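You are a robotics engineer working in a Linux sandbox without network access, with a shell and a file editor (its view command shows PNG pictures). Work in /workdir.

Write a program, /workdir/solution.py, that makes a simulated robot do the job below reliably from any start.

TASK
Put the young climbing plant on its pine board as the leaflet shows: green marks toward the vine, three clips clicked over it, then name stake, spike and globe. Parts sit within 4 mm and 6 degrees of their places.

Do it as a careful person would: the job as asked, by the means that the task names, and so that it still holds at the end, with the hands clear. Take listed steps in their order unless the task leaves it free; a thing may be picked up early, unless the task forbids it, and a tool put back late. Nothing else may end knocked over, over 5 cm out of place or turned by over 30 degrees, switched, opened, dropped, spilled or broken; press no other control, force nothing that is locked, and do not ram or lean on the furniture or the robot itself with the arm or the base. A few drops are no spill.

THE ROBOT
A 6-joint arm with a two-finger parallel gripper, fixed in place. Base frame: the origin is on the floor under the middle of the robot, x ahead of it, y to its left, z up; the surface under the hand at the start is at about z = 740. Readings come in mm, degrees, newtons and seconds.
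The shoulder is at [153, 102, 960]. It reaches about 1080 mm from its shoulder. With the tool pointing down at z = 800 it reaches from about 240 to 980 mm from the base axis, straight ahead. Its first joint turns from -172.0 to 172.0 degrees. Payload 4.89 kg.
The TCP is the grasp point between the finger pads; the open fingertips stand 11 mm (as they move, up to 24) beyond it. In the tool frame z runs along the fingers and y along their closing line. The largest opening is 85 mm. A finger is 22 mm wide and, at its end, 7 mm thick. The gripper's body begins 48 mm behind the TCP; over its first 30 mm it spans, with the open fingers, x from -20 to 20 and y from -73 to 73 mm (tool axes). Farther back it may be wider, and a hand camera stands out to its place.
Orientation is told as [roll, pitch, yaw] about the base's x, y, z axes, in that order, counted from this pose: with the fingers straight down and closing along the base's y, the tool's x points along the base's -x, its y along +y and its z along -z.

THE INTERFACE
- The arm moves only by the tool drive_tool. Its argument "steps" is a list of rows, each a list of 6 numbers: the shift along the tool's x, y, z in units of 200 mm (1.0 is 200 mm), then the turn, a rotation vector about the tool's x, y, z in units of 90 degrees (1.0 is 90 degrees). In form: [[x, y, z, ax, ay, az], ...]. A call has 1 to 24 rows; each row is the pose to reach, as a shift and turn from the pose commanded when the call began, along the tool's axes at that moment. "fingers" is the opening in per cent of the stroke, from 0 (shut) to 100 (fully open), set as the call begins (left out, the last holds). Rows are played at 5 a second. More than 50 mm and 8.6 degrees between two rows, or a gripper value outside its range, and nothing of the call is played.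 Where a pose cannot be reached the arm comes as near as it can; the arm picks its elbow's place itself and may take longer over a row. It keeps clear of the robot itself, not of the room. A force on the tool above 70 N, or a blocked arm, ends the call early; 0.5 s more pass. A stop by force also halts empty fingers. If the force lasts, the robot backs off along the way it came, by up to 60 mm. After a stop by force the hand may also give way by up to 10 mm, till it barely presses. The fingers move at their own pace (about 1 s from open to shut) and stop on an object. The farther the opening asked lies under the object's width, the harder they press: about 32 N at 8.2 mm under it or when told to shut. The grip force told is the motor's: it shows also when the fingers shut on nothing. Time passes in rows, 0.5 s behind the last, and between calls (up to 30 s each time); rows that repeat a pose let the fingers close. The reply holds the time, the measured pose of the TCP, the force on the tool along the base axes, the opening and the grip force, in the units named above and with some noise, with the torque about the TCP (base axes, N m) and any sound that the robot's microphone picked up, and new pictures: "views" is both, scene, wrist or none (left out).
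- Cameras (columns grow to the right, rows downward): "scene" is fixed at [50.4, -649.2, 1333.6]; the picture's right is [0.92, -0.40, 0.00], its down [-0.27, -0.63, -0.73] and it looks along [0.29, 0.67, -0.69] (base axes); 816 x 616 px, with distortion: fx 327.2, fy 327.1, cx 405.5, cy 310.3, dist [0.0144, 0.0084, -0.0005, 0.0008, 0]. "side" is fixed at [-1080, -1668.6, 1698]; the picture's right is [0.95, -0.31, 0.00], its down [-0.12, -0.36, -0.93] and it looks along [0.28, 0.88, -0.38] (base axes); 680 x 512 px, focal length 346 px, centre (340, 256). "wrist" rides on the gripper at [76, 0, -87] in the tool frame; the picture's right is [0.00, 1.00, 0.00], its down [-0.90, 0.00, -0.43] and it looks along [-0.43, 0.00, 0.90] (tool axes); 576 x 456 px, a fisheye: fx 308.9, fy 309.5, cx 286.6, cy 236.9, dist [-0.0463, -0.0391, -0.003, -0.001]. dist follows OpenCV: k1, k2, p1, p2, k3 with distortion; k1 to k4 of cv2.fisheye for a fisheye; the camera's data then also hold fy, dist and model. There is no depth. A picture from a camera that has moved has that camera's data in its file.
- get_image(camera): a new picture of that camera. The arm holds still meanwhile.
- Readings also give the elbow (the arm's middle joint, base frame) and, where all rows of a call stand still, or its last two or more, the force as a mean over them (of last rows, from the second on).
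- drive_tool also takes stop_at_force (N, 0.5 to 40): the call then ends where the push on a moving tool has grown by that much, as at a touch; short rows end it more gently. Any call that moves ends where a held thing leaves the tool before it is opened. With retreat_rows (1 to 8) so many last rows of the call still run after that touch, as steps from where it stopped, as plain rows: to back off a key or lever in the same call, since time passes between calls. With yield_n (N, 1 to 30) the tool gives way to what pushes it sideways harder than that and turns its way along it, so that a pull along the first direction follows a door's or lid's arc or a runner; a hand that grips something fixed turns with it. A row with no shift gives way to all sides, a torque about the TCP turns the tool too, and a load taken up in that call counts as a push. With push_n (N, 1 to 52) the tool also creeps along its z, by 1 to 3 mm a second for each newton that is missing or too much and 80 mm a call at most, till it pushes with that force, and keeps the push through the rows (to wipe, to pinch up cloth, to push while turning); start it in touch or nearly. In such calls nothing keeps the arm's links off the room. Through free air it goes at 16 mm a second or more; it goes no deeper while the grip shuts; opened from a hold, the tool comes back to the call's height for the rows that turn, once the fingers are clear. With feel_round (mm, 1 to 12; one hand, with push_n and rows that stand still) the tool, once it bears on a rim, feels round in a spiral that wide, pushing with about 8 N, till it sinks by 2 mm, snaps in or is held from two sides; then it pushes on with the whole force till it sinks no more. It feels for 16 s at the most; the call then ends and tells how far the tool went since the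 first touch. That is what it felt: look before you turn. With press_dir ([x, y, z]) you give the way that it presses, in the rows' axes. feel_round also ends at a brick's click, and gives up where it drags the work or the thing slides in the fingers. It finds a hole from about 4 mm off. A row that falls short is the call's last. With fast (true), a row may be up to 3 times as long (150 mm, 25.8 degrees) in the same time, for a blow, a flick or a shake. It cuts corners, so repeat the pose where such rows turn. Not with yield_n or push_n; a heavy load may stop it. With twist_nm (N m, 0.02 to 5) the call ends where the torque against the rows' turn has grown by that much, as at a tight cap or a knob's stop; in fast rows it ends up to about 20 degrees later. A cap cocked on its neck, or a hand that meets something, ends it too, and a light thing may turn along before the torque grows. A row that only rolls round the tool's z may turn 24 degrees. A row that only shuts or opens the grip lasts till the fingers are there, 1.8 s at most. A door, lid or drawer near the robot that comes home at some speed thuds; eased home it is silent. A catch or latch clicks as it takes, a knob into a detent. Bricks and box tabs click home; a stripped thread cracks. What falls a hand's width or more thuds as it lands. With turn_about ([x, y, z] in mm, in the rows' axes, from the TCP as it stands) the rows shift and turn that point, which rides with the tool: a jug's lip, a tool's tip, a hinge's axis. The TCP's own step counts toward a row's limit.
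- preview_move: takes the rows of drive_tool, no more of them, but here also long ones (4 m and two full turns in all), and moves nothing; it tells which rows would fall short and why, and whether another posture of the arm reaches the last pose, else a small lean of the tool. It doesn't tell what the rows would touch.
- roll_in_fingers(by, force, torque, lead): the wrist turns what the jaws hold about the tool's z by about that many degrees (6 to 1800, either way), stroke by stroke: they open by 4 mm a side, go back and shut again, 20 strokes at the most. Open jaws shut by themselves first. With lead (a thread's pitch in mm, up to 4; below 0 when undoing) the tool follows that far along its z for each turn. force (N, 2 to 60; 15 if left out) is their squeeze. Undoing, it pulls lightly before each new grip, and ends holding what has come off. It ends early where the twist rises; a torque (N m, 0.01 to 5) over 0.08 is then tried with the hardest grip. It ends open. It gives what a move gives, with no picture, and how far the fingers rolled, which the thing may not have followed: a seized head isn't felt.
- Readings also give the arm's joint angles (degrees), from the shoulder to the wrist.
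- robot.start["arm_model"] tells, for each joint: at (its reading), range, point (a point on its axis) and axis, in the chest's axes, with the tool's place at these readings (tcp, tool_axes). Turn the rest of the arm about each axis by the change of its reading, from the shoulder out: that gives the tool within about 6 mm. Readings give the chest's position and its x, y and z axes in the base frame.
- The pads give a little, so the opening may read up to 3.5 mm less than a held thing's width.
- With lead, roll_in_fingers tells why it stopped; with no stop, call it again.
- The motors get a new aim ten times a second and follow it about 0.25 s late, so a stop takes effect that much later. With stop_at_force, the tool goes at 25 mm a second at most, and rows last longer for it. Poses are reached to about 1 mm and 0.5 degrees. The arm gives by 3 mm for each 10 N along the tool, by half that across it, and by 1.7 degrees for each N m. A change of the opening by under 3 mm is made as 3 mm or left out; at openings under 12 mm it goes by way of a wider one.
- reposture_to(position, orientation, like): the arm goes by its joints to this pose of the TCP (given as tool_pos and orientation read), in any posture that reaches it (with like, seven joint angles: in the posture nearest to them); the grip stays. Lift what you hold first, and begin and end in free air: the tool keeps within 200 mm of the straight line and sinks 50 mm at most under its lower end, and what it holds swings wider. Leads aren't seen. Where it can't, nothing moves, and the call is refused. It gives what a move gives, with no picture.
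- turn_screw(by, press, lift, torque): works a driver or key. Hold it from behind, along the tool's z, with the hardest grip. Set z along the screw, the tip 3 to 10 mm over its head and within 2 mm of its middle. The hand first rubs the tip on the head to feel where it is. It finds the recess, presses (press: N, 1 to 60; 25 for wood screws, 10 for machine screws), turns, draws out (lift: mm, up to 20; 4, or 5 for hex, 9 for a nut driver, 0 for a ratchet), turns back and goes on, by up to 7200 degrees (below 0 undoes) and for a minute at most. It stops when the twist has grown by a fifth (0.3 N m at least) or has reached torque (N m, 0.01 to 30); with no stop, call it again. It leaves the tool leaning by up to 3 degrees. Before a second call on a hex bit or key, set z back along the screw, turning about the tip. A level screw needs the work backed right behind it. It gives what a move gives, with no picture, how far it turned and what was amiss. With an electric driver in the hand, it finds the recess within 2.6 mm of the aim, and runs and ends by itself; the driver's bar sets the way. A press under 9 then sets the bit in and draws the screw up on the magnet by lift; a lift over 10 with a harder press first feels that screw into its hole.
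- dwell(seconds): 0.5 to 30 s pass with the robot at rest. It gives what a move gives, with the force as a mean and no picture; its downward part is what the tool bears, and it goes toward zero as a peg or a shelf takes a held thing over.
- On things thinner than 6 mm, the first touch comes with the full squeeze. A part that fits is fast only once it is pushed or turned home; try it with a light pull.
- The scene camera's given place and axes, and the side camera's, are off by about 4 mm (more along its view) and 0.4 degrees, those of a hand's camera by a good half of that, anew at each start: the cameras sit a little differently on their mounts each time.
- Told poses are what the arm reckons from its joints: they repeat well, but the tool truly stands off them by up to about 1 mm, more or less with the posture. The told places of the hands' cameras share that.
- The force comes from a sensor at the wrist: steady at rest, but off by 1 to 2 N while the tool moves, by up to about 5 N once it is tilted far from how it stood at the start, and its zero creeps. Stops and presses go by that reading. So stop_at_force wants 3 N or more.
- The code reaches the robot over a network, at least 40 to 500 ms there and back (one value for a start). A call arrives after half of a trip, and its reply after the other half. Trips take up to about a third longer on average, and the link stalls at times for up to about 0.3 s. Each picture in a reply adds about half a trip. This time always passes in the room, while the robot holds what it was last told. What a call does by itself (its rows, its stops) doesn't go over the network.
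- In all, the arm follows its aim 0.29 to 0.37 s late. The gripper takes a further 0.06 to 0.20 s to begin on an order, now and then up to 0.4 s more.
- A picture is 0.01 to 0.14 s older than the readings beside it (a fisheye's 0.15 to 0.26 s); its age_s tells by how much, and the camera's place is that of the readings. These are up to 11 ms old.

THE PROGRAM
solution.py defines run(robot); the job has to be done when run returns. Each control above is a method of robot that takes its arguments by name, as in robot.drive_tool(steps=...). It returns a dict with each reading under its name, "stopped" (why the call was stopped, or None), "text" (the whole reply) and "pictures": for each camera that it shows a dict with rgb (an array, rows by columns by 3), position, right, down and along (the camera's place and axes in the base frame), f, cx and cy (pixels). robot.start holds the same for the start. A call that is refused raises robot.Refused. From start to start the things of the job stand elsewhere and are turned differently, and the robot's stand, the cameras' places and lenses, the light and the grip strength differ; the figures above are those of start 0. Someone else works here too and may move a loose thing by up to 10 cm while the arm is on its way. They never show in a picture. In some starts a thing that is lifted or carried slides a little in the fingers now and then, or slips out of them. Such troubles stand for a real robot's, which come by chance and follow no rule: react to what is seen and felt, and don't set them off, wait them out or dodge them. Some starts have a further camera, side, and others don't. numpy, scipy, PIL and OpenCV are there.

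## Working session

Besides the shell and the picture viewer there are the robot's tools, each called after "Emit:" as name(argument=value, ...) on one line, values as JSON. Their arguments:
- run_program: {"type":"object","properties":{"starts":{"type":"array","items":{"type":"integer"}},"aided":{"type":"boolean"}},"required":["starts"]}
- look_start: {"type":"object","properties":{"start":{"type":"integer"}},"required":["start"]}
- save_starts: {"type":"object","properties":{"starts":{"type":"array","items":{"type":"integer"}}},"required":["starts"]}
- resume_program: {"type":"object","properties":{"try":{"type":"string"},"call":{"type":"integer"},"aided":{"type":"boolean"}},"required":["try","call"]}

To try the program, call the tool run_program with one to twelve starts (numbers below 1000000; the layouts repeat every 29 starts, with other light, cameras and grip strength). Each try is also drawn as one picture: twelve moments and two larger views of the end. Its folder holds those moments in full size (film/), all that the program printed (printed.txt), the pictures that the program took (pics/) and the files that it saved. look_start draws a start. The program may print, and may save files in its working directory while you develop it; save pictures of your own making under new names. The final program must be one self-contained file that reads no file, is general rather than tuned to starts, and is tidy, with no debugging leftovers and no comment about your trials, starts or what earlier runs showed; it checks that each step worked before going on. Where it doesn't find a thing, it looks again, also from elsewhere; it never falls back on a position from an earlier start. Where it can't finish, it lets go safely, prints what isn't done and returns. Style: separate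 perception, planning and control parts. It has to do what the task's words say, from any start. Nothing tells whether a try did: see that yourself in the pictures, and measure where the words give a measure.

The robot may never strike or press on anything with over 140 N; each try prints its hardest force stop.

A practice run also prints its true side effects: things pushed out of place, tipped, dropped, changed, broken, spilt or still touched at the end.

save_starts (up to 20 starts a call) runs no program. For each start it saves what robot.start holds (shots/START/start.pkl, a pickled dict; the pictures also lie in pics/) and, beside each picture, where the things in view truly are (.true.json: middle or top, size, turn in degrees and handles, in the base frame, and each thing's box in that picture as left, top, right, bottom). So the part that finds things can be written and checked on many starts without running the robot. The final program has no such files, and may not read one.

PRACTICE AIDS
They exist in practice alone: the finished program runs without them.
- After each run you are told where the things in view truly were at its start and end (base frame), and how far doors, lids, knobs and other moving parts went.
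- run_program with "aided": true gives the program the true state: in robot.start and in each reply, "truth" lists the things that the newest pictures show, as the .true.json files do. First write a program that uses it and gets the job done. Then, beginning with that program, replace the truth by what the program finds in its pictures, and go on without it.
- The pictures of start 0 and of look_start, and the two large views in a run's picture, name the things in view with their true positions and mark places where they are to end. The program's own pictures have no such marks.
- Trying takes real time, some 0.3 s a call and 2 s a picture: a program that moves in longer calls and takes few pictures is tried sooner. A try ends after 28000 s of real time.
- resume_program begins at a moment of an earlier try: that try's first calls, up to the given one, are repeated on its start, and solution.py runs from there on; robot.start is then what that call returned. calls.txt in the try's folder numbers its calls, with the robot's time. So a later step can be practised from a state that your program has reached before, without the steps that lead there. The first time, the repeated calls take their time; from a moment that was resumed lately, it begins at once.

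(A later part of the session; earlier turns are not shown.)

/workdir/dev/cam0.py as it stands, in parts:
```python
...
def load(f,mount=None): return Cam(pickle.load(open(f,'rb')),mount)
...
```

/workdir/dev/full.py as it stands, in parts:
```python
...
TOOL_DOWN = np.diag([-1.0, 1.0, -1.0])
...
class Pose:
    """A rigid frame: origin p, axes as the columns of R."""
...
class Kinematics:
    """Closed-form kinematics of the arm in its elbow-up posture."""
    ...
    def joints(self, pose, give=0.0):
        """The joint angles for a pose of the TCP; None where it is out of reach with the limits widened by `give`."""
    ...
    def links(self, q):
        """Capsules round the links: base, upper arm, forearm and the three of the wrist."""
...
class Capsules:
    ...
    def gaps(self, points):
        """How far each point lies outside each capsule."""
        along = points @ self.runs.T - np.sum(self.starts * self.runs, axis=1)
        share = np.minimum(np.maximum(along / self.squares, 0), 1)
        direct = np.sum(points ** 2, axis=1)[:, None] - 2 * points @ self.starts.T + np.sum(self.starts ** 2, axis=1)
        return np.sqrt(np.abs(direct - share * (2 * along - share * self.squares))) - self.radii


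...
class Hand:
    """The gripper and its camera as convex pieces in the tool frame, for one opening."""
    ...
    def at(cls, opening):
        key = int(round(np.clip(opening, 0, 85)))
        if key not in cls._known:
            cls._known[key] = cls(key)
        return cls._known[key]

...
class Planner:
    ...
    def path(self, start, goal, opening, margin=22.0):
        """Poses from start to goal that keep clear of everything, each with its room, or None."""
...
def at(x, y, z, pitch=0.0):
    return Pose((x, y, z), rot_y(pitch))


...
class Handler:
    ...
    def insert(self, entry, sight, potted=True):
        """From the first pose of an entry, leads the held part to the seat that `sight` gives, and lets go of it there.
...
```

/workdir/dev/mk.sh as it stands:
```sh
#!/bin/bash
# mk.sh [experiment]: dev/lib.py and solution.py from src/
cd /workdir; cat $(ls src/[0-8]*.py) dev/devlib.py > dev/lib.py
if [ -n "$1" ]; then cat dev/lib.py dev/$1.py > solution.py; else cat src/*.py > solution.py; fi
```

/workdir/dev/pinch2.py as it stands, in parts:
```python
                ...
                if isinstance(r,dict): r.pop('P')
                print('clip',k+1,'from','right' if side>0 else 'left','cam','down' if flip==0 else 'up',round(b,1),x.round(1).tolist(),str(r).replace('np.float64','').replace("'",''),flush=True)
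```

```bash
cd /workdir; cat src/37_scene*; cat dev/ed.py; cat dev/mklog.py
```

```text
# ======================================================================================
# Perception: what is believed of the parts
# ======================================================================================

# The share of a part's edges that a picture has to show.
CONVINCING = {"pot": 0.55, "board": 0.5, "plant": 0.45, "clip": 0.55, "stake": 0.55, "spike": 0.55, "globe": 0.55}
FAINT = 0.38
# The share from which on a close look leaves no doubt.
CLEAR = {"pot": 0.0, "board": 0.8, "plant": 0.68, "clip": 0.8, "stake": 0.7, "spike": 0.75, "globe": 0.75}
# How far the filled pot, and each part in it, may stray along and about its own axes.
PLAY = {"pot": (0.4, 0.4, 0.4, 0.02, 0.02, 0.3), "board": (0.8, 0.8, 0.4, 0.8, 0.8, 0.6),
        "plant": (1.0, 1.0, 2.0, 1.0, 0.3, 4.0), "clip": (2.5, 1.0, 1.0, 2, 2, 3), "stake": (0.5, 0.5, 0.3, 0.7, 1.0, 2.0),
        "spike": (0.4, 0.4, 0.8, 0.7, 0.7, 0.01), "globe": (0.6, 0.6, 1.0, 1.5, 1.5, 0.01)}


def convincing(name, sighting):
    """Whether the newest view of a sighting bears it out."""
    return sighting.counts[-1] >= 12 and sighting.shares[-1] >= CONVINCING[kind_of(name)]


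def unspun(pose):
    """The pose of a round part without the turn about its own axis, which can't be seen."""
    yaw = bearing(pose.R[:, 2])
    return Pose(pose.p, rot_z(yaw) @ rot_y(pose.tilt) @ rot_z(-yaw if pose.tilt < 30 else 0))


def tab_drop(view, clip, least, most):
    """How far the end face of a clip's tab is seen below its place."""
    drops, merit = np.arange(least, most, 0.1), 1.0
    for edge in (7, -7):
        points = np.stack(np.broadcast_arrays(-21.0, np.linspace(-3.5, 3.5, 8)[:, None], edge - drops), axis=-1)
        above, below = (view.read(view.rgb, view.project(clip(points + side * Z))).mean(axis=0) + 14 for side in (0.3, -0.3))
        merit = merit * np.linalg.norm(np.log(above / below), axis=1)
    return drops[np.argmax(merit)]


class Scene:
    """The believed poses of the mat and the parts, and of the part in the hand."""

    def __init__(self):
        self.mat, self.leaflet = None, None
        self.poses, self.shares = {}, {}
        self.potted = []
        self.held, self.hold = None, None
        self.by_tab, self.level_hold = False, None

    @property
    def loose(self):
        return {name: pose for name, pose in self.poses.items() if name not in self.potted}

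    def screens(self, *names):
        """The things that may hide the named parts."""
        things = [(SHAPES[kind_of(other)], pose) for other, pose in self.poses.items() if other not in names]
        return things + [(SHAPES[name], pose) for name, pose in (("holders", self.mat), ("leaflet", self.leaflet)) if pose]

    def in_sight(self, name, eye, target):
        return not any(shape.hides(pose.local(eye), pose.local([target]))[0] for shape, pose in self.screens(name))

    def centre(self, name):
        return self.poses[name](SHAPES[kind_of(name)].centre)

    def landmark(self, name):
        """The point of a part that is best looked at."""
        return self.poses[name]({"pot": (0, 0, SOIL), "plant": (15, 0, 70)}.get(name, SHAPES[kind_of(name)].centre))

    def place(self, name, pose):
        """Notes a part's pose; it takes along what has been put into it."""
        for other in [other for other in self.potted if parent_of(other) == name]:
            self.place(other, pose @ self.poses[name].inverse() @ self.poses[other])
        if name in CLIPS and pose.tilt > 90:
            pose = pose @ Pose(R=rot_x(180))
        self.poses[name] = unspun(pose) if name in ROUND else pose

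    def accept(self, name, sighting):
        self.place(name, sighting.pose)
        self.shares[name] = sighting.share

    def is_usual(self, name, pose):
        """Whether a pose is one of those in which a part usually rests."""
        local = self.mat.inverse() @ pose
        if name == "stake" and local.gap_to(STAKE_IN_HOLDER)[0] < 8:
            return True
        return any(abs(local.p[2] - ground(local.p) - rest.p[2]) < 2.5 and abs(local.tilt - rest.tilt) < 4
                   for rest, _, _ in RESTS[kind_of(name)])

    def is_plain(self, name):
        """Whether a part is in the pot, or was last seen clearly and resting as usual."""
        return name in self.potted or self.shares[name] >= CLEAR[kind_of(name)] and self.is_usual(name, self.poses[name])

    def swap(self, one, other):
        for known in (self.poses, self.shares):
            known[one], known[other] = known[other], known[one]

    def lifted(self, name, hold, by_tab):
        self.held, self.hold = name, hold
        self.by_tab, self.level_hold = by_tab, None
        self.forget(name)

    def released(self, pose, potted=False):
        """Notes where the held part was let go; None where that is unknown."""
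        if pose is not None:
            self.place(self.held, pose)
        self.potted += [self.held] * potted
        self.held, self.hold = None, None

    def forget(self, name):
        del self.poses[name]
        self.potted = [other for other in self.potted if other != name]

    def fit_mat(self, views, slack):
        freedom = (15, 15, 0.01, 0.01, 0.01, 2)
        self.mat = fit_shape(SHAPES["mat"], views, self.mat, freedom, self.screens(), slack).pose

    def fit_holders(self, view, near):
        """Corrects the mat's place by the holders that a close view shows near a point."""
        others = [screen for screen in self.screens() if screen[0] is not SHAPES["holders"]]
        sighting = fit_shape(SHAPES["holders"], [view], self.mat, (4, 4, 0.01, 0.01, 0.01, 0.2), others, 5.0, Pose(near))
        if sighting.count >= 12 and sighting.share > 0.5:
            self.mat = sighting.pose

    def fit(self, name, views, guess, freedom, slack=4.0, frame=None):
        return fit_shape(SHAPES[kind_of(name)], views, guess, freedom, self.screens(name), slack, frame)

    def fit_resting(self, name, views, guess, slack=5.0):
        """Fits a part that rests on the bench, level if that explains the views, else at any slant."""
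        kind = kind_of(name)
        pivot = Pose(guess.p if guess.tilt < 30 else guess(SHAPES[kind].centre))
        beside = (np.abs(self.mat.local(pivot.p)[:2]) - MAT_HALF).max()
        lying = self._lying_like(kind, guess)
        if lying:
            best = self.fit(name, views, lying, (8, 8, 0.1, 0.2, 0.2, 8), slack, Pose(lying(SHAPES[kind].centre)))
        elif guess.tilt > 30 or kind == "stake":
            best = self.fit(name, views, guess, (6, 6, 1.0, 3, 3, 8), slack, pivot)
        else:
            height = MAT_TOP - MAT_THICK * (beside > 0) + RESTS[kind][0][0].p[2]
            level = Pose.upright(*guess.p[:2], height, guess.yaw)
            if name == "pot" and self.potted:
                return self.fit_filled_pot(views, level, slack)
            best = self.fit(name, views, level, (8, 8, 0.4, 0.1, 0.1, 8), slack, Pose(level.p))
        odd = kind == "clip" and beside > -25 or not self.is_usual(name, guess)
        if name != "pot" and (odd or best.share < (0.65 if len(views) == 1 else CLEAR[kind])):
            for start in (guess, best.pose):
                other = self.fit(name, views, start, (8, 8, 4, 10, 10, 8), slack, pivot)
                best = other if other.share > best.share + (0.02 if odd else 0.1) else best
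        return best

    def _lying_like(self, kind, pose):
        """The way in which a small part lies plainly on the mat or the bench, where that is close to a pose."""
        middle = self.mat.local(pose(SHAPES[kind].centre))
        height = ground(middle)
        for rest, _, _ in RESTS[kind] if kind in ("stake",) + ROUND and height in (0, -MAT_THICK) else ():
            lying = Pose((0, 0, height), rot_z(bearing(pose.R[:, 2]) - self.mat.yaw)) @ rest
            error = middle - lying(SHAPES[kind].centre)
            if rest.tilt > 30 and abs(error[2]) < 7 and np.abs(np.abs(pose.R[2]) - np.abs(rest.R[2])).max() < 0.2:
                return self.mat @ lying.shifted(error * (1, 1, 0))
        return None

    def fit_filled_pot(self, views, guess, slack):
        """Fits the pot together with what stands in it."""
        within = {name: self.poses["pot"].inverse() @ self.poses[name] for name in ["pot"] + self.potted}
        pieces = [(material, pose(corners)) for name, pose in within.items() for material, corners in PIECES[kind_of(name)]]
        return fit_shape(Shape(pieces), views, guess, (8, 8, 0.1, 0.02, 0.02, 8), self.screens(*within), slack)

    def track(self, name, views, slack=5.0):
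        """Refits a part near its believed pose. False where the newest view doesn't show it there."""
        guess = self.poses[name]
        if name in self.potted:
            guess = guess if name == "plant" else seat_of(name, self.poses)
            sighting = self.fit(name, views, guess, PLAY[kind_of(name)], slack)
        elif name == "pot" and self.potted:
            steady = Pose.upright(*guess.p[:2], MAT_TOP, guess.yaw)
            sighting = self.fit(name, views, steady, PLAY["pot"], min(slack, 3.0))
            if sighting.share < 0.75:
                moved = self.fit(name, views, self.fit_resting(name, views, guess, 7.0).pose, PLAY["pot"], 2.0)
                sighting = moved if moved.count > 60 and moved.share > sighting.share + 0.1 else sighting
        else:
            sighting = self.fit_resting(name, views, guess, slack)
        if not convincing(name, sighting):
            sighting = None if name in self.potted else self._second_opinion(name, views[-1], sighting)
        if sighting:
            self.accept(name, sighting)
        return sighting is not None

    def _second_opinion(self, name, view, sighting):
        """Upholds a doubtful sighting where the newest view alone agrees with it or, as in glare, shows nothing better."""
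        if sighting.counts[-1] < 12:
            return None
        rival = self.fit(name, [view], sighting.pose, (10, 10, 0.5, 0.5, 0.5, 10), 10.0, Pose(sighting.pose.p))
        if convincing(name, rival) and np.all(np.less(rival.pose.gap_to(sighting.pose), (3, 4))):
            return rival
        return sighting if sighting.shares[-1] > max(FAINT, rival.share - 0.15) else None

    def find(self, name, views, near=None, bar=0.0):
        """Searches the whole bench, or round a point, for a part that rests as usual; its share has to beat `bar`."""
        kind = kind_of(name)
        chart = Chart(views, self.mat, *self._area(name, near), 2.5, self.screens(name))
        count = 8 if kind in ("clip", "stake") else 3
        guesses = [(score, guess) for score, guess in chart.guesses(kind, count) if score > 0.25]
        if kind == "stake":
            guesses.insert(0, (0.6, self.mat @ STAKE_IN_HOLDER))
        if name == "pot" and self.potted:
            guesses += [(score, Pose(guess.p, self.poses["pot"].R @ rot_z(turn)))
                        for score, guess in guesses for turn in (0, 10, -10, 22, -22)]
        fit = functools.partial(self.fit_resting, name, views, slack=7.0)
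        return self._choose(name, guesses, fit, max(bar, CONVINCING[kind] + 0.1))

    def find_fallen(self, name, views, near=None, bar=0.0):
        """Searches for a part that may lie in any way and on anything; its share has to beat `bar`."""
        kind = kind_of(name)
        middle, half = self._area(name, near)
        top = 420 if near is not None or kind in ("board", "plant") else 160
        low, high = np.append(middle - half, -MAT_THICK), np.append(middle + half, top)
        volume = Volume(views, self.mat, low, high, self.screens(name))

        def fit(guess):
            return self.fit(name, views, guess, np.full(6, 8.0), 7.0, Pose(guess(SHAPES[kind].centre)))

        return self._choose(name, volume.guesses(kind, 8), fit, max(bar, 0.6), enough=2.0)

    def refind(self, name, views, places, share=0.0):
        """Searches round some places (None: anywhere) for the pose, upright or fallen, that beats `share` by most."""
        ways = (self.find, self.find_fallen) if name != "pot" and len(views) > 1 else (self.find,)
        for near, find in itertools.product(places, ways):
            if share < CLEAR[kind_of(name)] + 0.05 and find(name, views, near, share + 0.04):
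                share = self.shares[name]
        return share > 0

    def _area(self, name, near):
        """The middle and the half sides of the area to be searched, in the mat's frame."""
        if near is None:
            return np.array([20, 0]), np.array([260, 560])
        return self.mat.local(near)[:2], np.full(2, 140 + SHAPES[kind_of(name)].reach)

    def _choose(self, name, guesses, fit, bar, enough=1.5):
        """Accepts the best of the fitted guesses that shows enough of its edges, above the bench and at a free place."""
        best, found = 0.0, None
        for score, guess in guesses:
            if best < min(enough, score + 1) and not self._taken(name, guess):
                sighting = fit(guess)
                points = self.mat.local(sighting.pose(BLOBS[kind_of(name)].points))
                over_bench = np.all(np.abs(points[:, :2]) < np.add(MAT_HALF, 30), axis=1)
                sunk = points[over_bench, 2].min(initial=0) < -MAT_THICK - 6
                if (sighting.count >= 15 and sighting.share >= bar and score + sighting.share > best
                        and not sunk and not self._taken(name, sighting.pose)):
                    best, found = score + sighting.share, sighting
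        if found:
            self.accept(name, found)
        return found is not None

    def _taken(self, name, pose):
        """Whether the leaflet or another part is already known to be there."""
        centre = pose(SHAPES[kind_of(name)].centre)
        if self.leaflet and self.leaflet.local(centre)[0] > -5 and abs(self.leaflet.local(centre)[1]) < 235:
            return True
        return any(np.linalg.norm(self.centre(other) - centre) < 18 for other in self.poses if other != name)

    def follow(self, view, but=None):
        """Looks for the small loose parts that are no longer where this view should show them."""
        for name in [name for name in self.loose if name != but and name in CLIPS + ROUND]:
            matches = Matches(view, SHAPES[kind_of(name)], self.poses[name], self.screens(name), 3)
            near = np.linalg.norm(self.centre(name) - view.pose.p) < 400
            if near and matches.count >= 30 and matches.share() < 0.3 and not self.track(name, [view]):
                self.find(name, [view], self.centre(name), bar=0.8)

    def weigh(self, view):
        """Refits the part in the hand, which may have slid."""
        self.hold = self._drooped_hold(view) if self.by_tab else self._fitted_hold(view)
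        view.screens.append((SHAPES[kind_of(self.held)], view.tool @ self.hold))

    def _drooped_hold(self, view):
        """A clip that is held by its tab comes up level; after that it can only droop, round a line behind the tab."""
        if self.level_hold is None:
            self.level_hold = self.hold @ Pose(-tab_drop(view, view.tool @ self.hold, -1.0, 1.0) * Z)
        drop = max(tab_drop(view, view.tool @ self.level_hold, -1.0, 5.0) - 0.1, 0.0)
        return self.level_hold @ Pose(-1.85 * drop * Z, rot_y(3.0 * drop))

    def _fitted_hold(self, view):
        shape, guess = SHAPES[kind_of(self.held)], view.tool @ self.hold
        frame = view.tool @ Pose((0, 0, 14))

        def merit(sighting):
            slide = sighting.pose(guess.local(frame.p)) - frame.p
            return sighting.share - 0.03 * flat(slide) - 0.012 * abs(slide[2]) - 0.005 * sighting.pose.gap_to(guess)[1]

        best = fit_shape(shape, [view], guess, np.ones(6), slack=0.0)
        near = fit_shape(shape, [view], guess, (1.0, 0.3, 1.0, 0.7, 1.0, 0.7), slack=2.5, frame=frame)
        best = near if near.share > best.share + (-0.02 if self.held == "globe" else 0.04) else best
        if best.share < 0.75:
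            starts = [frame.nudged((0, 0, 0, 0, tilt, 0)) @ frame.inverse() @ guess for tilt in (0, -8, 8)]
            slid = max((fit_shape(shape, [view], start, (reach, 0.6, reach, 2, 12, 2), slack=9.0, frame=frame)
                        for start in starts for reach in (2.5, 8)), key=merit)
            best = slid if merit(slid) > merit(best) + 0.08 else best
        return view.tool.inverse() @ best.pose if convincing(self.held, best) else self.hold
def sub(f,a,b,n=1):
    f='/workdir/'+f; s=open(f).read(); assert s.count(a)>=1,(f,a); s=s.replace(a,b) if n==0 else s.replace(a,b,n); open(f,'w').write(s)
def cut(f,a,b,new):
    f='/workdir/'+f; s=open(f).read(); i=s.index(a); j=s.index(b,i) if b else len(s); open(f,'w').write(s[:i]+new+s[j:])
G,PA,VI,SE,SC,AR,WO,PL,CO,HA,JO=['src/'+x+'.py' for x in '10_geometry 20_parts 30_vision 35_search 37_scene 40_arm 45_world 50_plans 60_control 70_handling 90_job'.split()]
# mklog.py [run folder, step] [-x experiment]: solution.py with logging, optionally set to resume at a step
import sys,pickle,base64,glob
A=sys.argv[1:]; extra=''
if '-x' in A: i=A.index('-x'); extra=open(f'/workdir/dev/{A[i+1]}.py').read()+'\n'+'\n'.join(A[i+2:])+'\n'; A=A[:i]
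s=''.join(open(f).read() for f in sorted(glob.glob('/workdir/src/*.py')))
open('/workdir/dev/full.py','w').write(s)
s+=open('/workdir/dev/log.py').read()
if A:
    m=pickle.load(open(f'/workdir/runs/{A[0]}/meta.pkl','rb')); k=A[1]
    st=m[int(k)]['state'] if k.isdigit() else m['step '+k]; print('resume at call',st['calls'])
    s+=f'STATE={base64.b64encode(pickle.dumps(st))!r}\n'
open('/workdir/solution.py','w').write(s+extra)
```

```bash
cd /workdir; cat dev/log.py; cat dev/vt.py | head -60; head -20 runs/078_start113/calls.txt | cut -c1-300; grep -l "meet the robot" -r runs --include=*.txt | head -30
```

```text
# ---------------------------------------------------------------- development logging
import pickle, sys, time, base64, traceback
np.set_printoptions(precision=1, suppress=True, linewidth=200)
class D: calls=0; truth=None; meta={}; job=None; t=0; fmax=0
KEY={'pot':('nursery',(0,0,62.5)),'board':('pine',(0,0,200)),'plant':('climbing',(8,0,169)),'stake':('name',(0,0,44)),'spike':('spike',(0,0,39)),'globe':('globe',(0,0,48)),'clip':('clip',(0,0,0))}
def err(name,pose):
    k,c=KEY[kind_of(name)]; c=pose(c); T=[t for t in D.truth or [] if k in t['name']]
    if not T: return f'at{c.round(0)}'
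    t=min(T,key=lambda t:np.linalg.norm(c-t['centre'])); e=c-t['centre']; kind=kind_of(name)
    yaw=wrap(pose.yaw-90-t['yaw']); tl=pose.tilt
    if kind=='board' and pose.tilt>45: yaw=wrap(bearing(pose.R[:,2])-90-t['yaw'])
    if kind in('board','clip'): tl=90-tl
    return f'e{e} y{(yaw+90)%180-90 if kind not in ROUND else 0:.1f} t{tl:.0f}/{t["tilt"]}'
def where(n=4,skip=2):
    f=sys._getframe(skip); out=[]
    while f:
        if f.f_code.co_name not in('w','<genexpr>','attempt','work','run','_run','play','picture','look','<module>') and 'solution' in f.f_code.co_filename: out.append(f.f_code.co_name)
        f=f.f_back
    return '<'.join(out[:n])
def L(*a): print(f'[{D.calls} {D.t:.0f}s]',*a,flush=True)
class Spy:
    def __init__(s,r): s.r=r; s.start=r.start; s.Refused=r.Refused
    def __getattr__(s,name):
        def w(**k):
            r=getattr(s.r,name)(**k); D.calls+=1; D.t=r.get('time_s',D.t)
            if name=='get_image' and k['camera']=='scene': L('SCENE',[(t['centre'],t['tilt']) for t in r.get('truth') or [] if 'climb' in t['name']])
            elif name=='get_image':
                D.truth=r.get('truth'); j=D.job; rep={**j.arm.reply,**r}
                D.meta[D.calls]=dict(tool_pos=rep['tool_pos'],orientation=rep['orientation'],grip=rep['grip_width'],truth=D.truth,where=where(),state=state(j))
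                pickle.dump(D.meta,open('meta.pkl','wb'))
            else:
                heard=[l for l in r['text'].splitlines() if l.startswith('heard')]; F=np.array(r['force'])
                if r['stopped'] or heard or 'stop_at_force' in k or ('fingers' in k and len(k.get('steps',()))==4) or np.linalg.norm(F-D.f0)>3.5:
                    L(' move',where(3),'F',F,'w',r['grip_width'],'g',r['grasp_force'],'p',r['tool_pos'],(r['stopped'] or '')[:70 if 'as much as' in (r['stopped'] or '') else 400],*heard)
                D.f0=F
            return r
        return w
D.f0=np.zeros(3)
def pk(P): return None if P is None else (P.p,P.R)
def up(x): return None if x is None else Pose(*x)
def state(j):
    s=j.scene; return dict(mat=pk(s.mat),leaflet=pk(s.leaflet),poses={k:pk(v) for k,v in s.poses.items()},potted=list(s.potted),held=s.held,hold=pk(s.hold),mount=pk(j.lens.mount),cast=j.lens.cast,done=list(j.done),hub=j.planner.kin.hub,aim=pk(j.arm.aim),hw=j.arm.empty_under,tab=(s.by_tab,pk(s.level_hold)),calls=D.calls)
def spy(cls,name,report):
    old=getattr(cls,name)
    def w(s,*a,**k):
        r=old(s,*a,**k); report(s,r,*a,**k); return r
    setattr(cls,name,w)
_fit=fit_shape
def fit_shape(*a,**k):
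    r=_fit(*a,**k); D.best=max(getattr(D,'best',(0,0)),(round(r.shares[-1],2),int(r.counts[-1]))); return r
def last():
    b=getattr(D,'best',0); D.best=(0,0); return f'{b[0]}/{b[1]}' if b else ''
spy(Scene,'track',lambda s,r,name,*a,**k:L('track',name,'ok' if r else 'NO',last(),err(name,s.poses[name]),where(2,3)))
spy(Scene,'find',lambda s,r,name,*a,**k:L('find',name,'ok' if r else 'NO',last(),err(name,s.poses[name]) if r else '',where(2,3)))
spy(Scene,'find_fallen',lambda s,r,name,*a,**k:L('FALLEN',name,'ok' if r else 'NO',last(),f'{s.shares[name]:.2f} '+err(name,s.poses[name])+f' up{s.poses[name].R[2].round(2).tolist()}' if r else '',where(2,3)))
def _weighed(s,r,v):
    d=D.hold.inverse()@s.hold; L('weigh',s.held,last(),err(s.held,v.tool@s.hold),'d',np.r_[d.p,vec_of(d.R)],where(2,3))
spy(Scene,'weigh',_weighed)
spy(Scene,'lifted',lambda s,r,n,h,t:setattr(D,'hold',h))
spy(Job,'sits',lambda s,r,name,*a:L('SITS',name,r,np.array(misfit(name,s.scene.poses)) if name in s.scene.poses else ''))
spy(Job,'find_bench',lambda s,r:L('mount',s.lens.mount.p,vec_of(s.lens.mount.R).round(2).tolist(),'leaflet',s.scene.leaflet and s.scene.mat.local(s.scene.leaflet.p),'mat',s.scene.mat.p,round(s.scene.mat.yaw,1)))
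_pick=Handler.pick
def pick(s,name,views,options):
    st,g,r=options[0]; G=GRASPS[kind_of(name)]; L('PICK',name,G.index(g) if g in G else f's{SHIFTING_GRASPS[kind_of(name)].index(g)}' if g in SHIFTING_GRASPS.get(kind_of(name),[]) else f'sr{last_resort_grasps(kind_of(name)).index(g)}',f'tilt {st.tilt:.0f} room {r:.0f}'); r=_pick(s,name,views,options); r or L('PICK FAILED'); return r
Handler.pick=pick
_attempt=Job.attempt
def attempt(s,label,*a):
    if label in s.done or ORDER and label not in ['look','pot']+ORDER: return
    D.meta['step '+label]=state(s); L('=====',label,f'cpu {time.process_time():.0f}')
    try: _attempt(s,label,*a)
    except Trouble:
        if not GOON or label in ('look','pot','board'): raise
        L('STEP FAILED',label); s.stand_clear()
Job.attempt=attempt
_init=Job.__init__
def init(s,robot):
    st=STATE and pickle.loads(base64.b64decode(STATE))
    if st: robot.start={**robot.start,'chest position':st['hub'],'arm_model':{'point':[np.zeros(3)]},'pictures':{'wrist':dict(position=Z,right=X,down=Y,along=Z)}}
    _init(s,robot); D.job=s
    if st:
        c=s.scene; c.mat=up(st['mat']); c.leaflet=up(st.get('leaflet')); c.poses={k:up(v) for k,v in st['poses'].items()}; c.potted=st['potted']; c.shares={k:1.0 for k in PARTS}; c.held=st['held']; c.hold=D.hold=up(st['hold']); c.by_tab,c.level_hold=st.get('tab',(0,None))[0],up(st.get('tab',(0,None))[1])
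        s.lens.mount=up(st['mount']); s.lens.cast=st['cast']; s.done=st['done']; s.arm.aim=up(st['aim']); s.arm.empty_under=st['hw']; D.calls=st['calls']
Job.__init__=init
_run=run
def run(robot):
    try: _run(Spy(robot))
    except Exception: traceback.print_exc(file=sys.stdout)
    pickle.dump(D.meta,open('meta.pkl','wb')); L('END',f'cpu {time.process_time():.0f}'); print(' '*1900)
STATE=None; GOON=False; ORDER=None; DROPS={}
_play=Arm.play
_lma=leaves_move_along
def leaves_move_along(*a):
    r=_lma(*a); L('HANGS',r); return r
def play(s,poses,step=49.0,**k):
    k['step']=step
    j=D.job; name=j.scene.held; caller=sys._getframe(1).f_code.co_name; above=sys._getframe(2).f_code.co_name
    spec=DROPS.get(name) and DROPS[name][0]
    if spec=='r': spec=DROPS[name][0]=float(np.random.default_rng(int(abs(s.robot.start['tool_pos'][0])*10)+PARTS.index(name)).choice([0,0,.2,.4,.6,.8,1]))
    if spec is not None and spec!=[] and s.empty_under is not None and (spec==0 and (caller,above)==('line','pick') or spec>0 and (caller,above)==('travel','seat')):
        DROPS[name].pop(0); n=len(poses) if spec==0 else max(1,round(spec*len(poses))); _play(s,poses[:n],**k); L('FORCED DROP',name,s.aim.p)
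        e,s.empty_under=s.empty_under,None; _play(s,[s.aim]*3,fingers=min(100,(s.opening+16)/.85)); s.empty_under=None; raise Dropped('forced')
    return _play(s,poses,**k)
Arm.play=play

import sys,glob,json,time; sys.path.insert(0,'/workdir/dev')
from lib import *
np.set_printoptions(precision=2,suppress=True,linewidth=170)
def loadv(f,lens):
    d=pickle.load(open(f,'rb'))
    tool=Pose(d['tool_pos'],Rotation.from_euler('xyz',d['orientation'],degrees=True).as_matrix()@TOOL_DOWN)
    v=View(d,lens,tool,d['grip']); v.truth=d.get('truth'); v.raw=d['rgb']; v.name=f.split('/')[-1]; return v
def start_truth(n): return true_poses(json.load(open(f'/workdir/shots/{n}/pics/000_scene.true.json'))['things'])
def setcast(lens,views,M):
    P=M(box_points((-140,-400,0),(140,400,0.01),20))[None]; t=[]
    for v in views:
        px=v.project(P); ok=v.read(v.open_area,px)>0.9; t.append(np.log(v.read(v.rgb,px)[ok]+14))
    t=np.vstack(t); lens.cast=np.median(t-t.mean(1,keepdims=True),axis=0)
def draw(v,shape,pose,screens=(),size=300,pad=15):
    m=Matches(v,shape,pose,list(screens),2)
    if not m.count: return np.zeros((size,size,3),np.uint8)
    lo,hi=m.pixels.min(0),m.pixels.max(0); c=(lo+hi)/2; s=size/(max(hi-lo)+2*pad)
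    A=np.array([[s,0,size/2-s*c[0]],[0,s,size/2-s*c[1]]]); im=cv2.warpAffine(np.ascontiguousarray(v.raw[:,:,::-1]),A,(size,size),flags=cv2.INTER_CUBIC)
    ok=((np.abs(m.offsets)<1.2)*m.merits).max(1)>0.15
    for p,o,cr in zip(m.pixels,ok,m.creases): cv2.circle(im,tuple(np.round((p@A[:,:2].T+A[:,2])*16).astype(int)),16,((0,255,255) if cr else (255,255,0)) if o else (0,0,255),-1,cv2.LINE_AA,4)
    cv2.putText(im,f'{v.name[:-4]} {m.share():.2f}',(2,12),0,0.42,(255,0,255),1); return im
def sheet(ims,cols,out='/workdir/v/a.png'):
    while len(ims)%cols: ims.append(np.zeros_like(ims[0]))
    cv2.imwrite(out,np.vstack([np.hstack(ims[i:i+cols]) for i in range(0,len(ims),cols)]))
def delta(A,B): D=A.inverse()@B; return np.r_[D.p,vec_of(D.R)]
def resid(views,shape,pose,screens=()):
    R={}
    for v in views:
        m=Matches(v,shape,pose,list(screens),3)
        if not m.count: continue
        g,t=m.pull(np.zeros(m.count),1.0); sc=np.linalg.norm(pose(m.points)-v.pose.p,axis=1)/309
        for k in set(m.materials):
            r=(m.materials==k)&(t>0.5)&~m.creases; R.setdefault(k,[]).extend((g*sc)[r])
    return {str(k):(round(float(np.median(v)),2),round(float(np.std(v)),2)) for k,v in R.items() if len(v)}
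def run_lens(n):
    x,c=pickle.load(open('/workdir/dev/mounts.pkl','rb'))[n]; l=Lens(); l.mount=Pose(x[:3],rot_vec(x[3:])); l.cast=c; return l
def why(pl,pose,opening,ignore=()):
    q=pl.kin.joints(pose)
    if q is None:
        k=copy.copy(pl.kin); k.LOW=np.full(6,-999); k.HIGH=np.full(6,999); q=k.joints(pose); return f'kin {None if q is None else q.round(0)}'
    o=copy.copy(pl); out={}
    o.things={'x':Blob([(9e3,0,0)],1)}; out['base']=o.room(pose,opening,ignore); o.mat=None; o.floor=749.01; out['self']=o.room(pose,opening,ignore); o.mat=pl.mat; o.floor=pl.floor
    for n,t in pl.things.items():
        o.things={n:t}; r=o.room(pose,opening,ignore)
        if r<out['base']-1e-6: out[n]=r
    return ' '.join(f'{k}:{v:.0f}' for k,v in out.items() if v<15)
def up(x): return None if x is None else Pose(*x)
class Run:
    def __init__(s,name):
        s.dir=sorted(glob.glob(f'/workdir/runs/{name}*'))[0]; s.meta=pickle.load(open(s.dir+'/meta.pkl','rb')); s.n=int(s.dir.split('start')[-1]); s.keys=[k for k in s.meta if isinstance(k,int)]
        st=s.meta[s.keys[-1]]['state']; s.lens=Lens(up(st['mount'])); s.lens.cast=st['cast']; s.first=s.keys[0]
        have=sorted(int(f.split('/')[-1].split('_')[0]) for f in glob.glob(s.dir+'/pics/*_wrist.png')); s.file=dict(zip(s.keys,have[-len(s.keys):]))
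    def view(s,k):
        m=s.meta[k]; f=f'{s.dir}/pics/{s.file[k]:03d}_wrist'; d=json.load(open(f+'.json')); d['rgb']=cv2.imread(f+'.png')[:,:,::-1].copy()
        tool=Pose(m['tool_pos'],Rotation.from_euler('xyz',m['orientation'],degrees=True).as_matrix()@TOOL_DOWN)
        v=View(d,s.lens,tool,m['grip']); v.truth=m['truth']; v.raw=d['rgb']; v.name=f'{k}.pkl'; v.where=m['where']; return v
    def scene(s,k):
        st=s.meta[k]['state'] if isinstance(k,int) else s.meta['step '+k]; c=Scene(); c.mat=up(st['mat']); c.leaflet=up(st.get('leaflet')); c.poses={k:up(v) for k,v in st['poses'].items()}; c.potted=list(st['potted']); c.held=st['held']; c.hold=up(st['hold']); return c
    def after(s,k): return s.scene(min(x for x in s.keys if x>k))
KEY={'pot':('nursery',(0,0,62.5)),'board':('pine',(0,0,200)),'plant':('climbing',(8,0,169)),'stake':('name',(0,0,44)),'spike':('spike',(0,0,39)),'globe':('globe',(0,0,48)),'clip':('clip',(0,0,0))}
1 4.0 s drive_tool
2 6.6 s drive_tool
3 6.8 s get_image
4 17.2 s drive_tool
5 17.4 s get_image
6 19.5 s drive_tool
7 19.6 s get_image
8 21.7 s drive_tool
9 21.8 s get_image
10 24.0 s drive_tool
11 24.1 s get_image
12 51.0 s drive_tool
13 51.2 s get_image
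14 54.9 s drive_tool
15 55.0 s get_image
16 61.8 s drive_tool
17 67.3 s drive_tool
18 67.4 s get_image
19 70.9 s drive_tool
20 73.1 s drive_tool
runs/003_start0/printed.txt
runs/079_start113/printed.txt
```

```bash
cd /workdir; bash dev/mk.sh >/dev/null; cat > v/t50.py <<'E'
import sys; sys.path.insert(0,'/workdir/dev')
from vt import *
K=Kinematics({'chest position':[0,0,960],'arm_model':{'point':[[60,0,0]]}})
def rep(q,op=64):
    pose=K.pose(q); links=K.links(q); hand=Hand.at(op); c=pose(hand.corners); g=links.gaps(c)[:,:3]
    i,j=np.unravel_index(np.argmin(g),g.shape); g2=links.gaps(links.ends[4:].reshape(-1,3))[:,:2]-46
    return f'hand {g.min():.1f} link{j} corner{hand.corners[i].round(0)} wrist {g2.min():.1f}'
q=np.array([-4.3,41.7,122.8,254.3,145.3,15.4]); print(q,rep(q))
rows=[]
for d in sorted(glob.glob('/workdir/runs/0[4-7]*/meta.pkl')):
    m=pickle.load(open(d,'rb'))
    for k,v in m.items():
        if isinstance(k,int):
            tool=Pose(v['tool_pos'],Rotation.from_euler('xyz',v['orientation'],degrees=True).as_matrix()@TOOL_DOWN)
            K.hub=np.array(v['state']['hub']); q=K.joints(tool,30)
            if q is None: continue
            pose=K.pose(q); links=K.links(q); g=links.gaps(pose(Hand.at(v['grip']).corners))[:,:3].min()
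            rows.append((g,d.split('/')[-2],k,q,v['grip'],v['where']))
rows.sort(key=lambda r:r[0])
for g,d,k,q,op,w in rows[:40]: print(d,k,q.round(1),rep(q,op),w)
E
python3 v/t50.py; grep -n "meet the robot" -B8 runs/003_start0/printed.txt | cut -c1-200 | head -60
```

```text
[ -4.3  41.7 122.8 254.3 145.3  15.4] hand 4.0 link2 corner[ -27.  -38. -150.] wrist 142.2
050_start1 115 [ 34.4  52.4  76.4  60.8 145.4 -17.7] hand -7.7 link2 corner[ 100.  -16. -104.] wrist 259.5 insert<set_aside<make_room<take
050_start1 111 [ 34.2  44.7  82.5  73.3 143.7 -30.3] hand -6.8 link2 corner[ 100.  -16. -104.] wrist 257.2 insert<set_aside<make_room<take
052_start12 180 [-10.4  42.4 127.1 261.1 133.6  20.7] hand 10.9 link2 corner[ -27.  -38. -150.] wrist 119.5 click<fit_clip
053_start13 275 [  3.5  32.9  94.3 183.2 148.    3.1] hand 12.7 link2 corner[  75.  -16. -118.] wrist 275.6 click<fit_clip
063_start101 212 [-17.5  42.3 128.1 262.  131.6  20.6] hand 13.0 link2 corner[ -27.  -38. -150.] wrist 115.1 click<fit_clip
052_start12 234 [ -3.9  14.2 124.3 195.  147.6   3. ] hand 13.4 link2 corner[  75.  -16. -118.] wrist 204.5 click<fit_clip
052_start10 349 [ 11.3  20.2 116.1 195.2 145.1   0.3] hand 15.4 link2 corner[  75.  -16. -118.] wrist 236.5 click<fit_clip
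053_start14 213 [-18.8  42.4 129.3 263.6 128.8  20.1] hand 15.5 link2 corner[ -27.  -38. -150.] wrist 109.0 click<fit_clip
053_start14 259 [-11.5  13.5 126.2 199.5 144.4  -0.5] hand 16.0 link2 corner[  75.  -16. -118.] wrist 198.1 click<fit_clip
063_start101 277 [-11.3  13.2 125.8 197.6 145.1   1. ] hand 16.2 link2 corner[  75.  -16. -118.] wrist 199.2 click<fit_clip
063_start109 321 [  5.1  12.6 127.8 201.4 142.9  -2.3] hand 17.0 link2 corner[  75.  -16. -118.] wrist 191.9 click<fit_clip
078_start116 253 [-13.7  14.7 124.3 199.2 143.3  -1. ] hand 17.6 link2 corner[  75.  -16. -118.] wrist 206.3 click<fit_clip
063_start109 255 [ -2.7  41.6 131.2 264.1 127.   21.3] hand 17.6 link2 corner[ -27.  -38. -150.] wrist 101.8 click<fit_clip
053_start15 349 [ 18.3  16.4 122.5 201.1 142.   -3.1] hand 18.1 link2 corner[  75.  -16. -118.] wrist 214.6 click<fit_clip
057_start26 350 [-15.2  41.2 135.  267.4 123.4  21.3] hand 18.7 link2 corner[ -27.  -38. -150.] wrist 83.6 click<fit_clip
057_start26 111 [ 14.3  18.8 129.2 124.7 129.7 -58.6] hand 19.6 link2 corner[ 100.   16. -104.] wrist 168.1 pick<pick<take<seat
078_start118 262 [  3.1  40.3  89.3  95.  130.1 -42.9] hand 19.9 link2 corner[ 100.  -16. -104.] wrist 256.2 put_down<set_aside<make_room<take
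054_start22 105 [ 21.8  19.9 127.3 125.  130.2 -62.2] hand 20.3 link2 corner[ 100.   16. -104.] wrist 175.9 pick<pick<take<seat
058_start21 351 [ 11.9  51.5  88.  156.5 159.3  72. ] hand 20.5 link2 corner[ -20.  -43. -100.] wrist 271.7 look_at<look_round<locate<recover
058_start21 263 [ 11.9  51.5  88.  156.4 159.3  72. ] hand 20.5 link2 corner[ -20.  -43. -100.] wrist 271.7 look_at<look_round<locate<recover
058_start21 174 [ 11.9  51.4  87.9 156.1 159.1  72.1] hand 20.5 link2 corner[ -20.  -43. -100.] wrist 271.6 look_at<look_round<locate<recover
058_start21 281 [ 11.9  51.6  88.  156.8 159.3  71.7] hand 20.6 link2 corner[ -20.  -43. -100.] wrist 271.8 look_at<look_round<locate<recover
058_start21 369 [ 12.   51.5  88.  156.5 159.3  71.7] hand 20.6 link2 corner[ -20.  -43. -100.] wrist 271.7 look_at<look_round<locate<recover
058_start21 316 [ 11.9  51.4  88.  156.2 159.1  71.9] hand 20.7 link2 corner[ -20.  -43. -100.] wrist 271.6 look_at<look_round<locate<recover
058_start21 246 [ 11.9  51.5  88.  156.8 159.1  71.4] hand 20.8 link2 corner[ -20.  -43. -100.] wrist 271.8 look_at<look_round<locate<recover
058_start21 405 [ 11.9  51.3  88.2 156.8 159.   71.6] hand 20.8 link2 corner[ -20.  -43. -100.] wrist 271.8 look_at<look_round<locate<recover
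058_start21 299 [ 11.9  51.3  88.1 156.6 158.9  71.7] hand 20.8 link2 corner[ -20.  -43. -100.] wrist 271.7 look_at<look_round<locate<recover
078_start116 182 [-21.   42.1 127.6 260.9 128.   21.6] hand 20.8 link2 corner[ -27.  -38. -150.] wrist 116.9 click<fit_clip
058_start21 229 [ 11.9  51.6  88.  157.3 159.3  71. ] hand 20.9 link2 corner[ -20.  -43. -100.] wrist 272.0 look_at<look_round<locate<recover
040_start7 53 [ 24.5  51.3  68.2  84.6 129.3 -42.1] hand 20.9 link2 corner[ 100.  -16. -104.] wrist 256.2 put_down<set_aside<make_room<clear_round_pot
057_start26 416 [ -6.7   9.8 132.  205.1 139.9  -4.4] hand 20.9 link2 corner[  75.  -16. -118.] wrist 173.3 click<fit_clip
058_start21 387 [ 11.9  51.5  88.3 157.5 159.1  71.2] hand 21.0 link2 corner[ -20.  -43. -100.] wrist 272.1 look_at<look_round<locate<recover
063_start109 106 [ 27.   22.1 122.7 119.8 128.7 -55.7] hand 21.0 link2 corner[ 100.   16. -104.] wrist 194.1 pick<pick<take<seat
058_start21 192 [ 11.9  51.5  88.  157.2 159.   71.1] hand 21.0 link2 corner[ -20.  -43. -100.] wrist 272.0 look_at<look_round<locate<recover
058_start21 333 [ 11.9  51.4  88.2 157.5 159.   71. ] hand 21.0 link2 corner[ -20.  -43. -100.] wrist 272.1 look_at<look_round<locate<recover
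063_start108 272 [  3.8  32.6  96.7 193.2 139.1  -5.7] hand 21.1 link2 corner[ 100.  -16. -104.] wrist 254.8 click<fit_clip
078_start123 72 [ 15.4  33.3 105.6 121.4 132.5 -68.1] hand 21.1 link2 corner[ 100.   16. -104.] wrist 242.6 pick<pick<take<seat
058_start21 158 [ 12.7  52.   86.9 156.9 158.9  70.8] hand 21.2 link2 corner[ -20.  -43. -100.] wrist 272.0 look_at<look_round<locate<recover
054_start22 404 [  3.5  12.1 129.  204.4 139.7  -4.6] hand 21.2 link2 corner[  75.  -16. -118.] wrist 187.6 click<fit_clip
052_start12 52 [ 15.8  18.7 132.  133.1 132.1 -68.1] hand 21.7 link2 corner[ 100.   16. -104.] wrist 155.4 pick<pick<take<seat
4-tool_pos: [452.7, -17.9, 983.4]
5-orientation: [0.1, -47.7, 0.0]
6-force: [-0.2, -3.7, -2.2]
7-moment: [0.43, -0.19, 0.46]
8-grip_width: 85.1
9-grasp_force: 0.0
10-joint angles: [-43.6, -31.5, 0.0, 158.9, 165.9, 59.2, -32.8]
11-elbow: [-96.2, 158.0, 1322.2]
12:out of reach, approached as far as the arm can: row 4 (row 4: the arm would meet the robot's body; short by 17.0 mm and 2.0 degrees)
13-joints allow a turn about the tool's z of: [200.0, -140.0]
14-chest position: [-0.0, 0.2, 960.0]
15-chest axes: [[1.0, 0.0, 0.0], [0.0, 1.0, 0.0], [0.0, 0.0, 1.0]]
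16: t 66.1 p [452.7, -17.9, 983.4] o [0.1, -47.7, 0.0] F [-0.2, -3.7, -2.2] M [0.43, -0.19, 0.46] w 85.1 0.0 None ["out of reach, approached as far as the arm can: row 4 (row 4: the arm would meet the
```

```bash
cd /workdir; cat >> v/t50.py <<'E'
print('---- axis point gaps')
def ax(q,z): return K.links(q).gaps(K.pose(q)([(0,0,z)]))[0,2]
for q in ([-4.3,41.7,122.8,254.3,145.3,15.4],[-43.6,-31.5,158.9,165.9,59.2,-32.8]): print(q,[round(ax(np.array(q),z),1) for z in (-120,-150,-170,-200,-240)], rep(np.array(q),85))
for z in (-150,):
    R=sorted((ax(r[3],z),r[1],r[2],tuple(r[3].round(0))) for r in rows)
    for r in R[:12]: print(round(r[0],1),r[1:],[round(ax(np.array(r[3]),z),1) for z in (-120,-150,-170,-200,-240)])
E
python3 v/t50.py | sed -n '/----/,$p' | sed 's/np.float64//g'
```

```text
---- axis point gaps
[-4.3, 41.7, 122.8, 254.3, 145.3, 15.4] [(47.7), (43.0), (45.0), (55.1), (78.4)] hand 4.0 link2 corner[ -27.  -38. -150.] wrist 142.2
[-43.6, -31.5, 158.9, 165.9, 59.2, -32.8] [(188.6), (165.8), (151.8), (132.7), (112.5)] hand 120.7 link1 corner[ 100.   16. -104.] wrist 5.4
53.2 ('052_start12', 180, ((-10.0), (42.0), (127.0), (261.0), (134.0), (21.0))) [(60.7), (52.7), (51.9), (57.8), (76.7)]
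55.2 ('063_start101', 212, ((-17.0), (42.0), (128.0), (262.0), (132.0), (21.0))) [(63.2), (54.6), (53.4), (58.6), (76.5)]
57.7 ('053_start14', 213, ((-19.0), (42.0), (129.0), (264.0), (129.0), (20.0))) [(66.2), (56.9), (55.1), (59.3), (76.3)]
60.0 ('063_start109', 255, ((-3.0), (42.0), (131.0), (264.0), (127.0), (21.0))) [(70.0), (60.1), (57.6), (60.7), (76.3)]
61.5 ('057_start26', 350, ((-15.0), (41.0), (135.0), (267.0), (123.0), (21.0))) [(73.4), (62.6), (59.6), (61.7), (76.1)]
62.3 ('078_start116', 182, ((-21.0), (42.0), (128.0), (261.0), (128.0), (22.0))) [(72.2), (62.1), (59.4), (62.1), (76.9)]
62.8 ('058_start21', 281, ((12.0), (52.0), (88.0), (157.0), (159.0), (72.0))) [(59.9), (63.0), (69.3), (83.9), (110.1)]
62.8 ('058_start21', 229, ((12.0), (52.0), (88.0), (157.0), (159.0), (71.0))) [(59.9), (63.0), (69.3), (83.9), (110.1)]
62.8 ('058_start21', 263, ((12.0), (51.0), (88.0), (156.0), (159.0), (72.0))) [(59.9), (63.0), (69.3), (83.9), (110.1)]
62.8 ('058_start21', 369, ((12.0), (51.0), (88.0), (157.0), (159.0), (72.0))) [(59.9), (63.0), (69.3), (83.9), (110.1)]
62.8 ('058_start21', 351, ((12.0), (52.0), (88.0), (157.0), (159.0), (72.0))) [(59.9), (63.0), (69.3), (83.9), (110.1)]
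62.9 ('058_start21', 246, ((12.0), (52.0), (88.0), (157.0), (159.0), (71.0))) [(59.9), (63.0), (69.3), (83.9), (110.1)]
```

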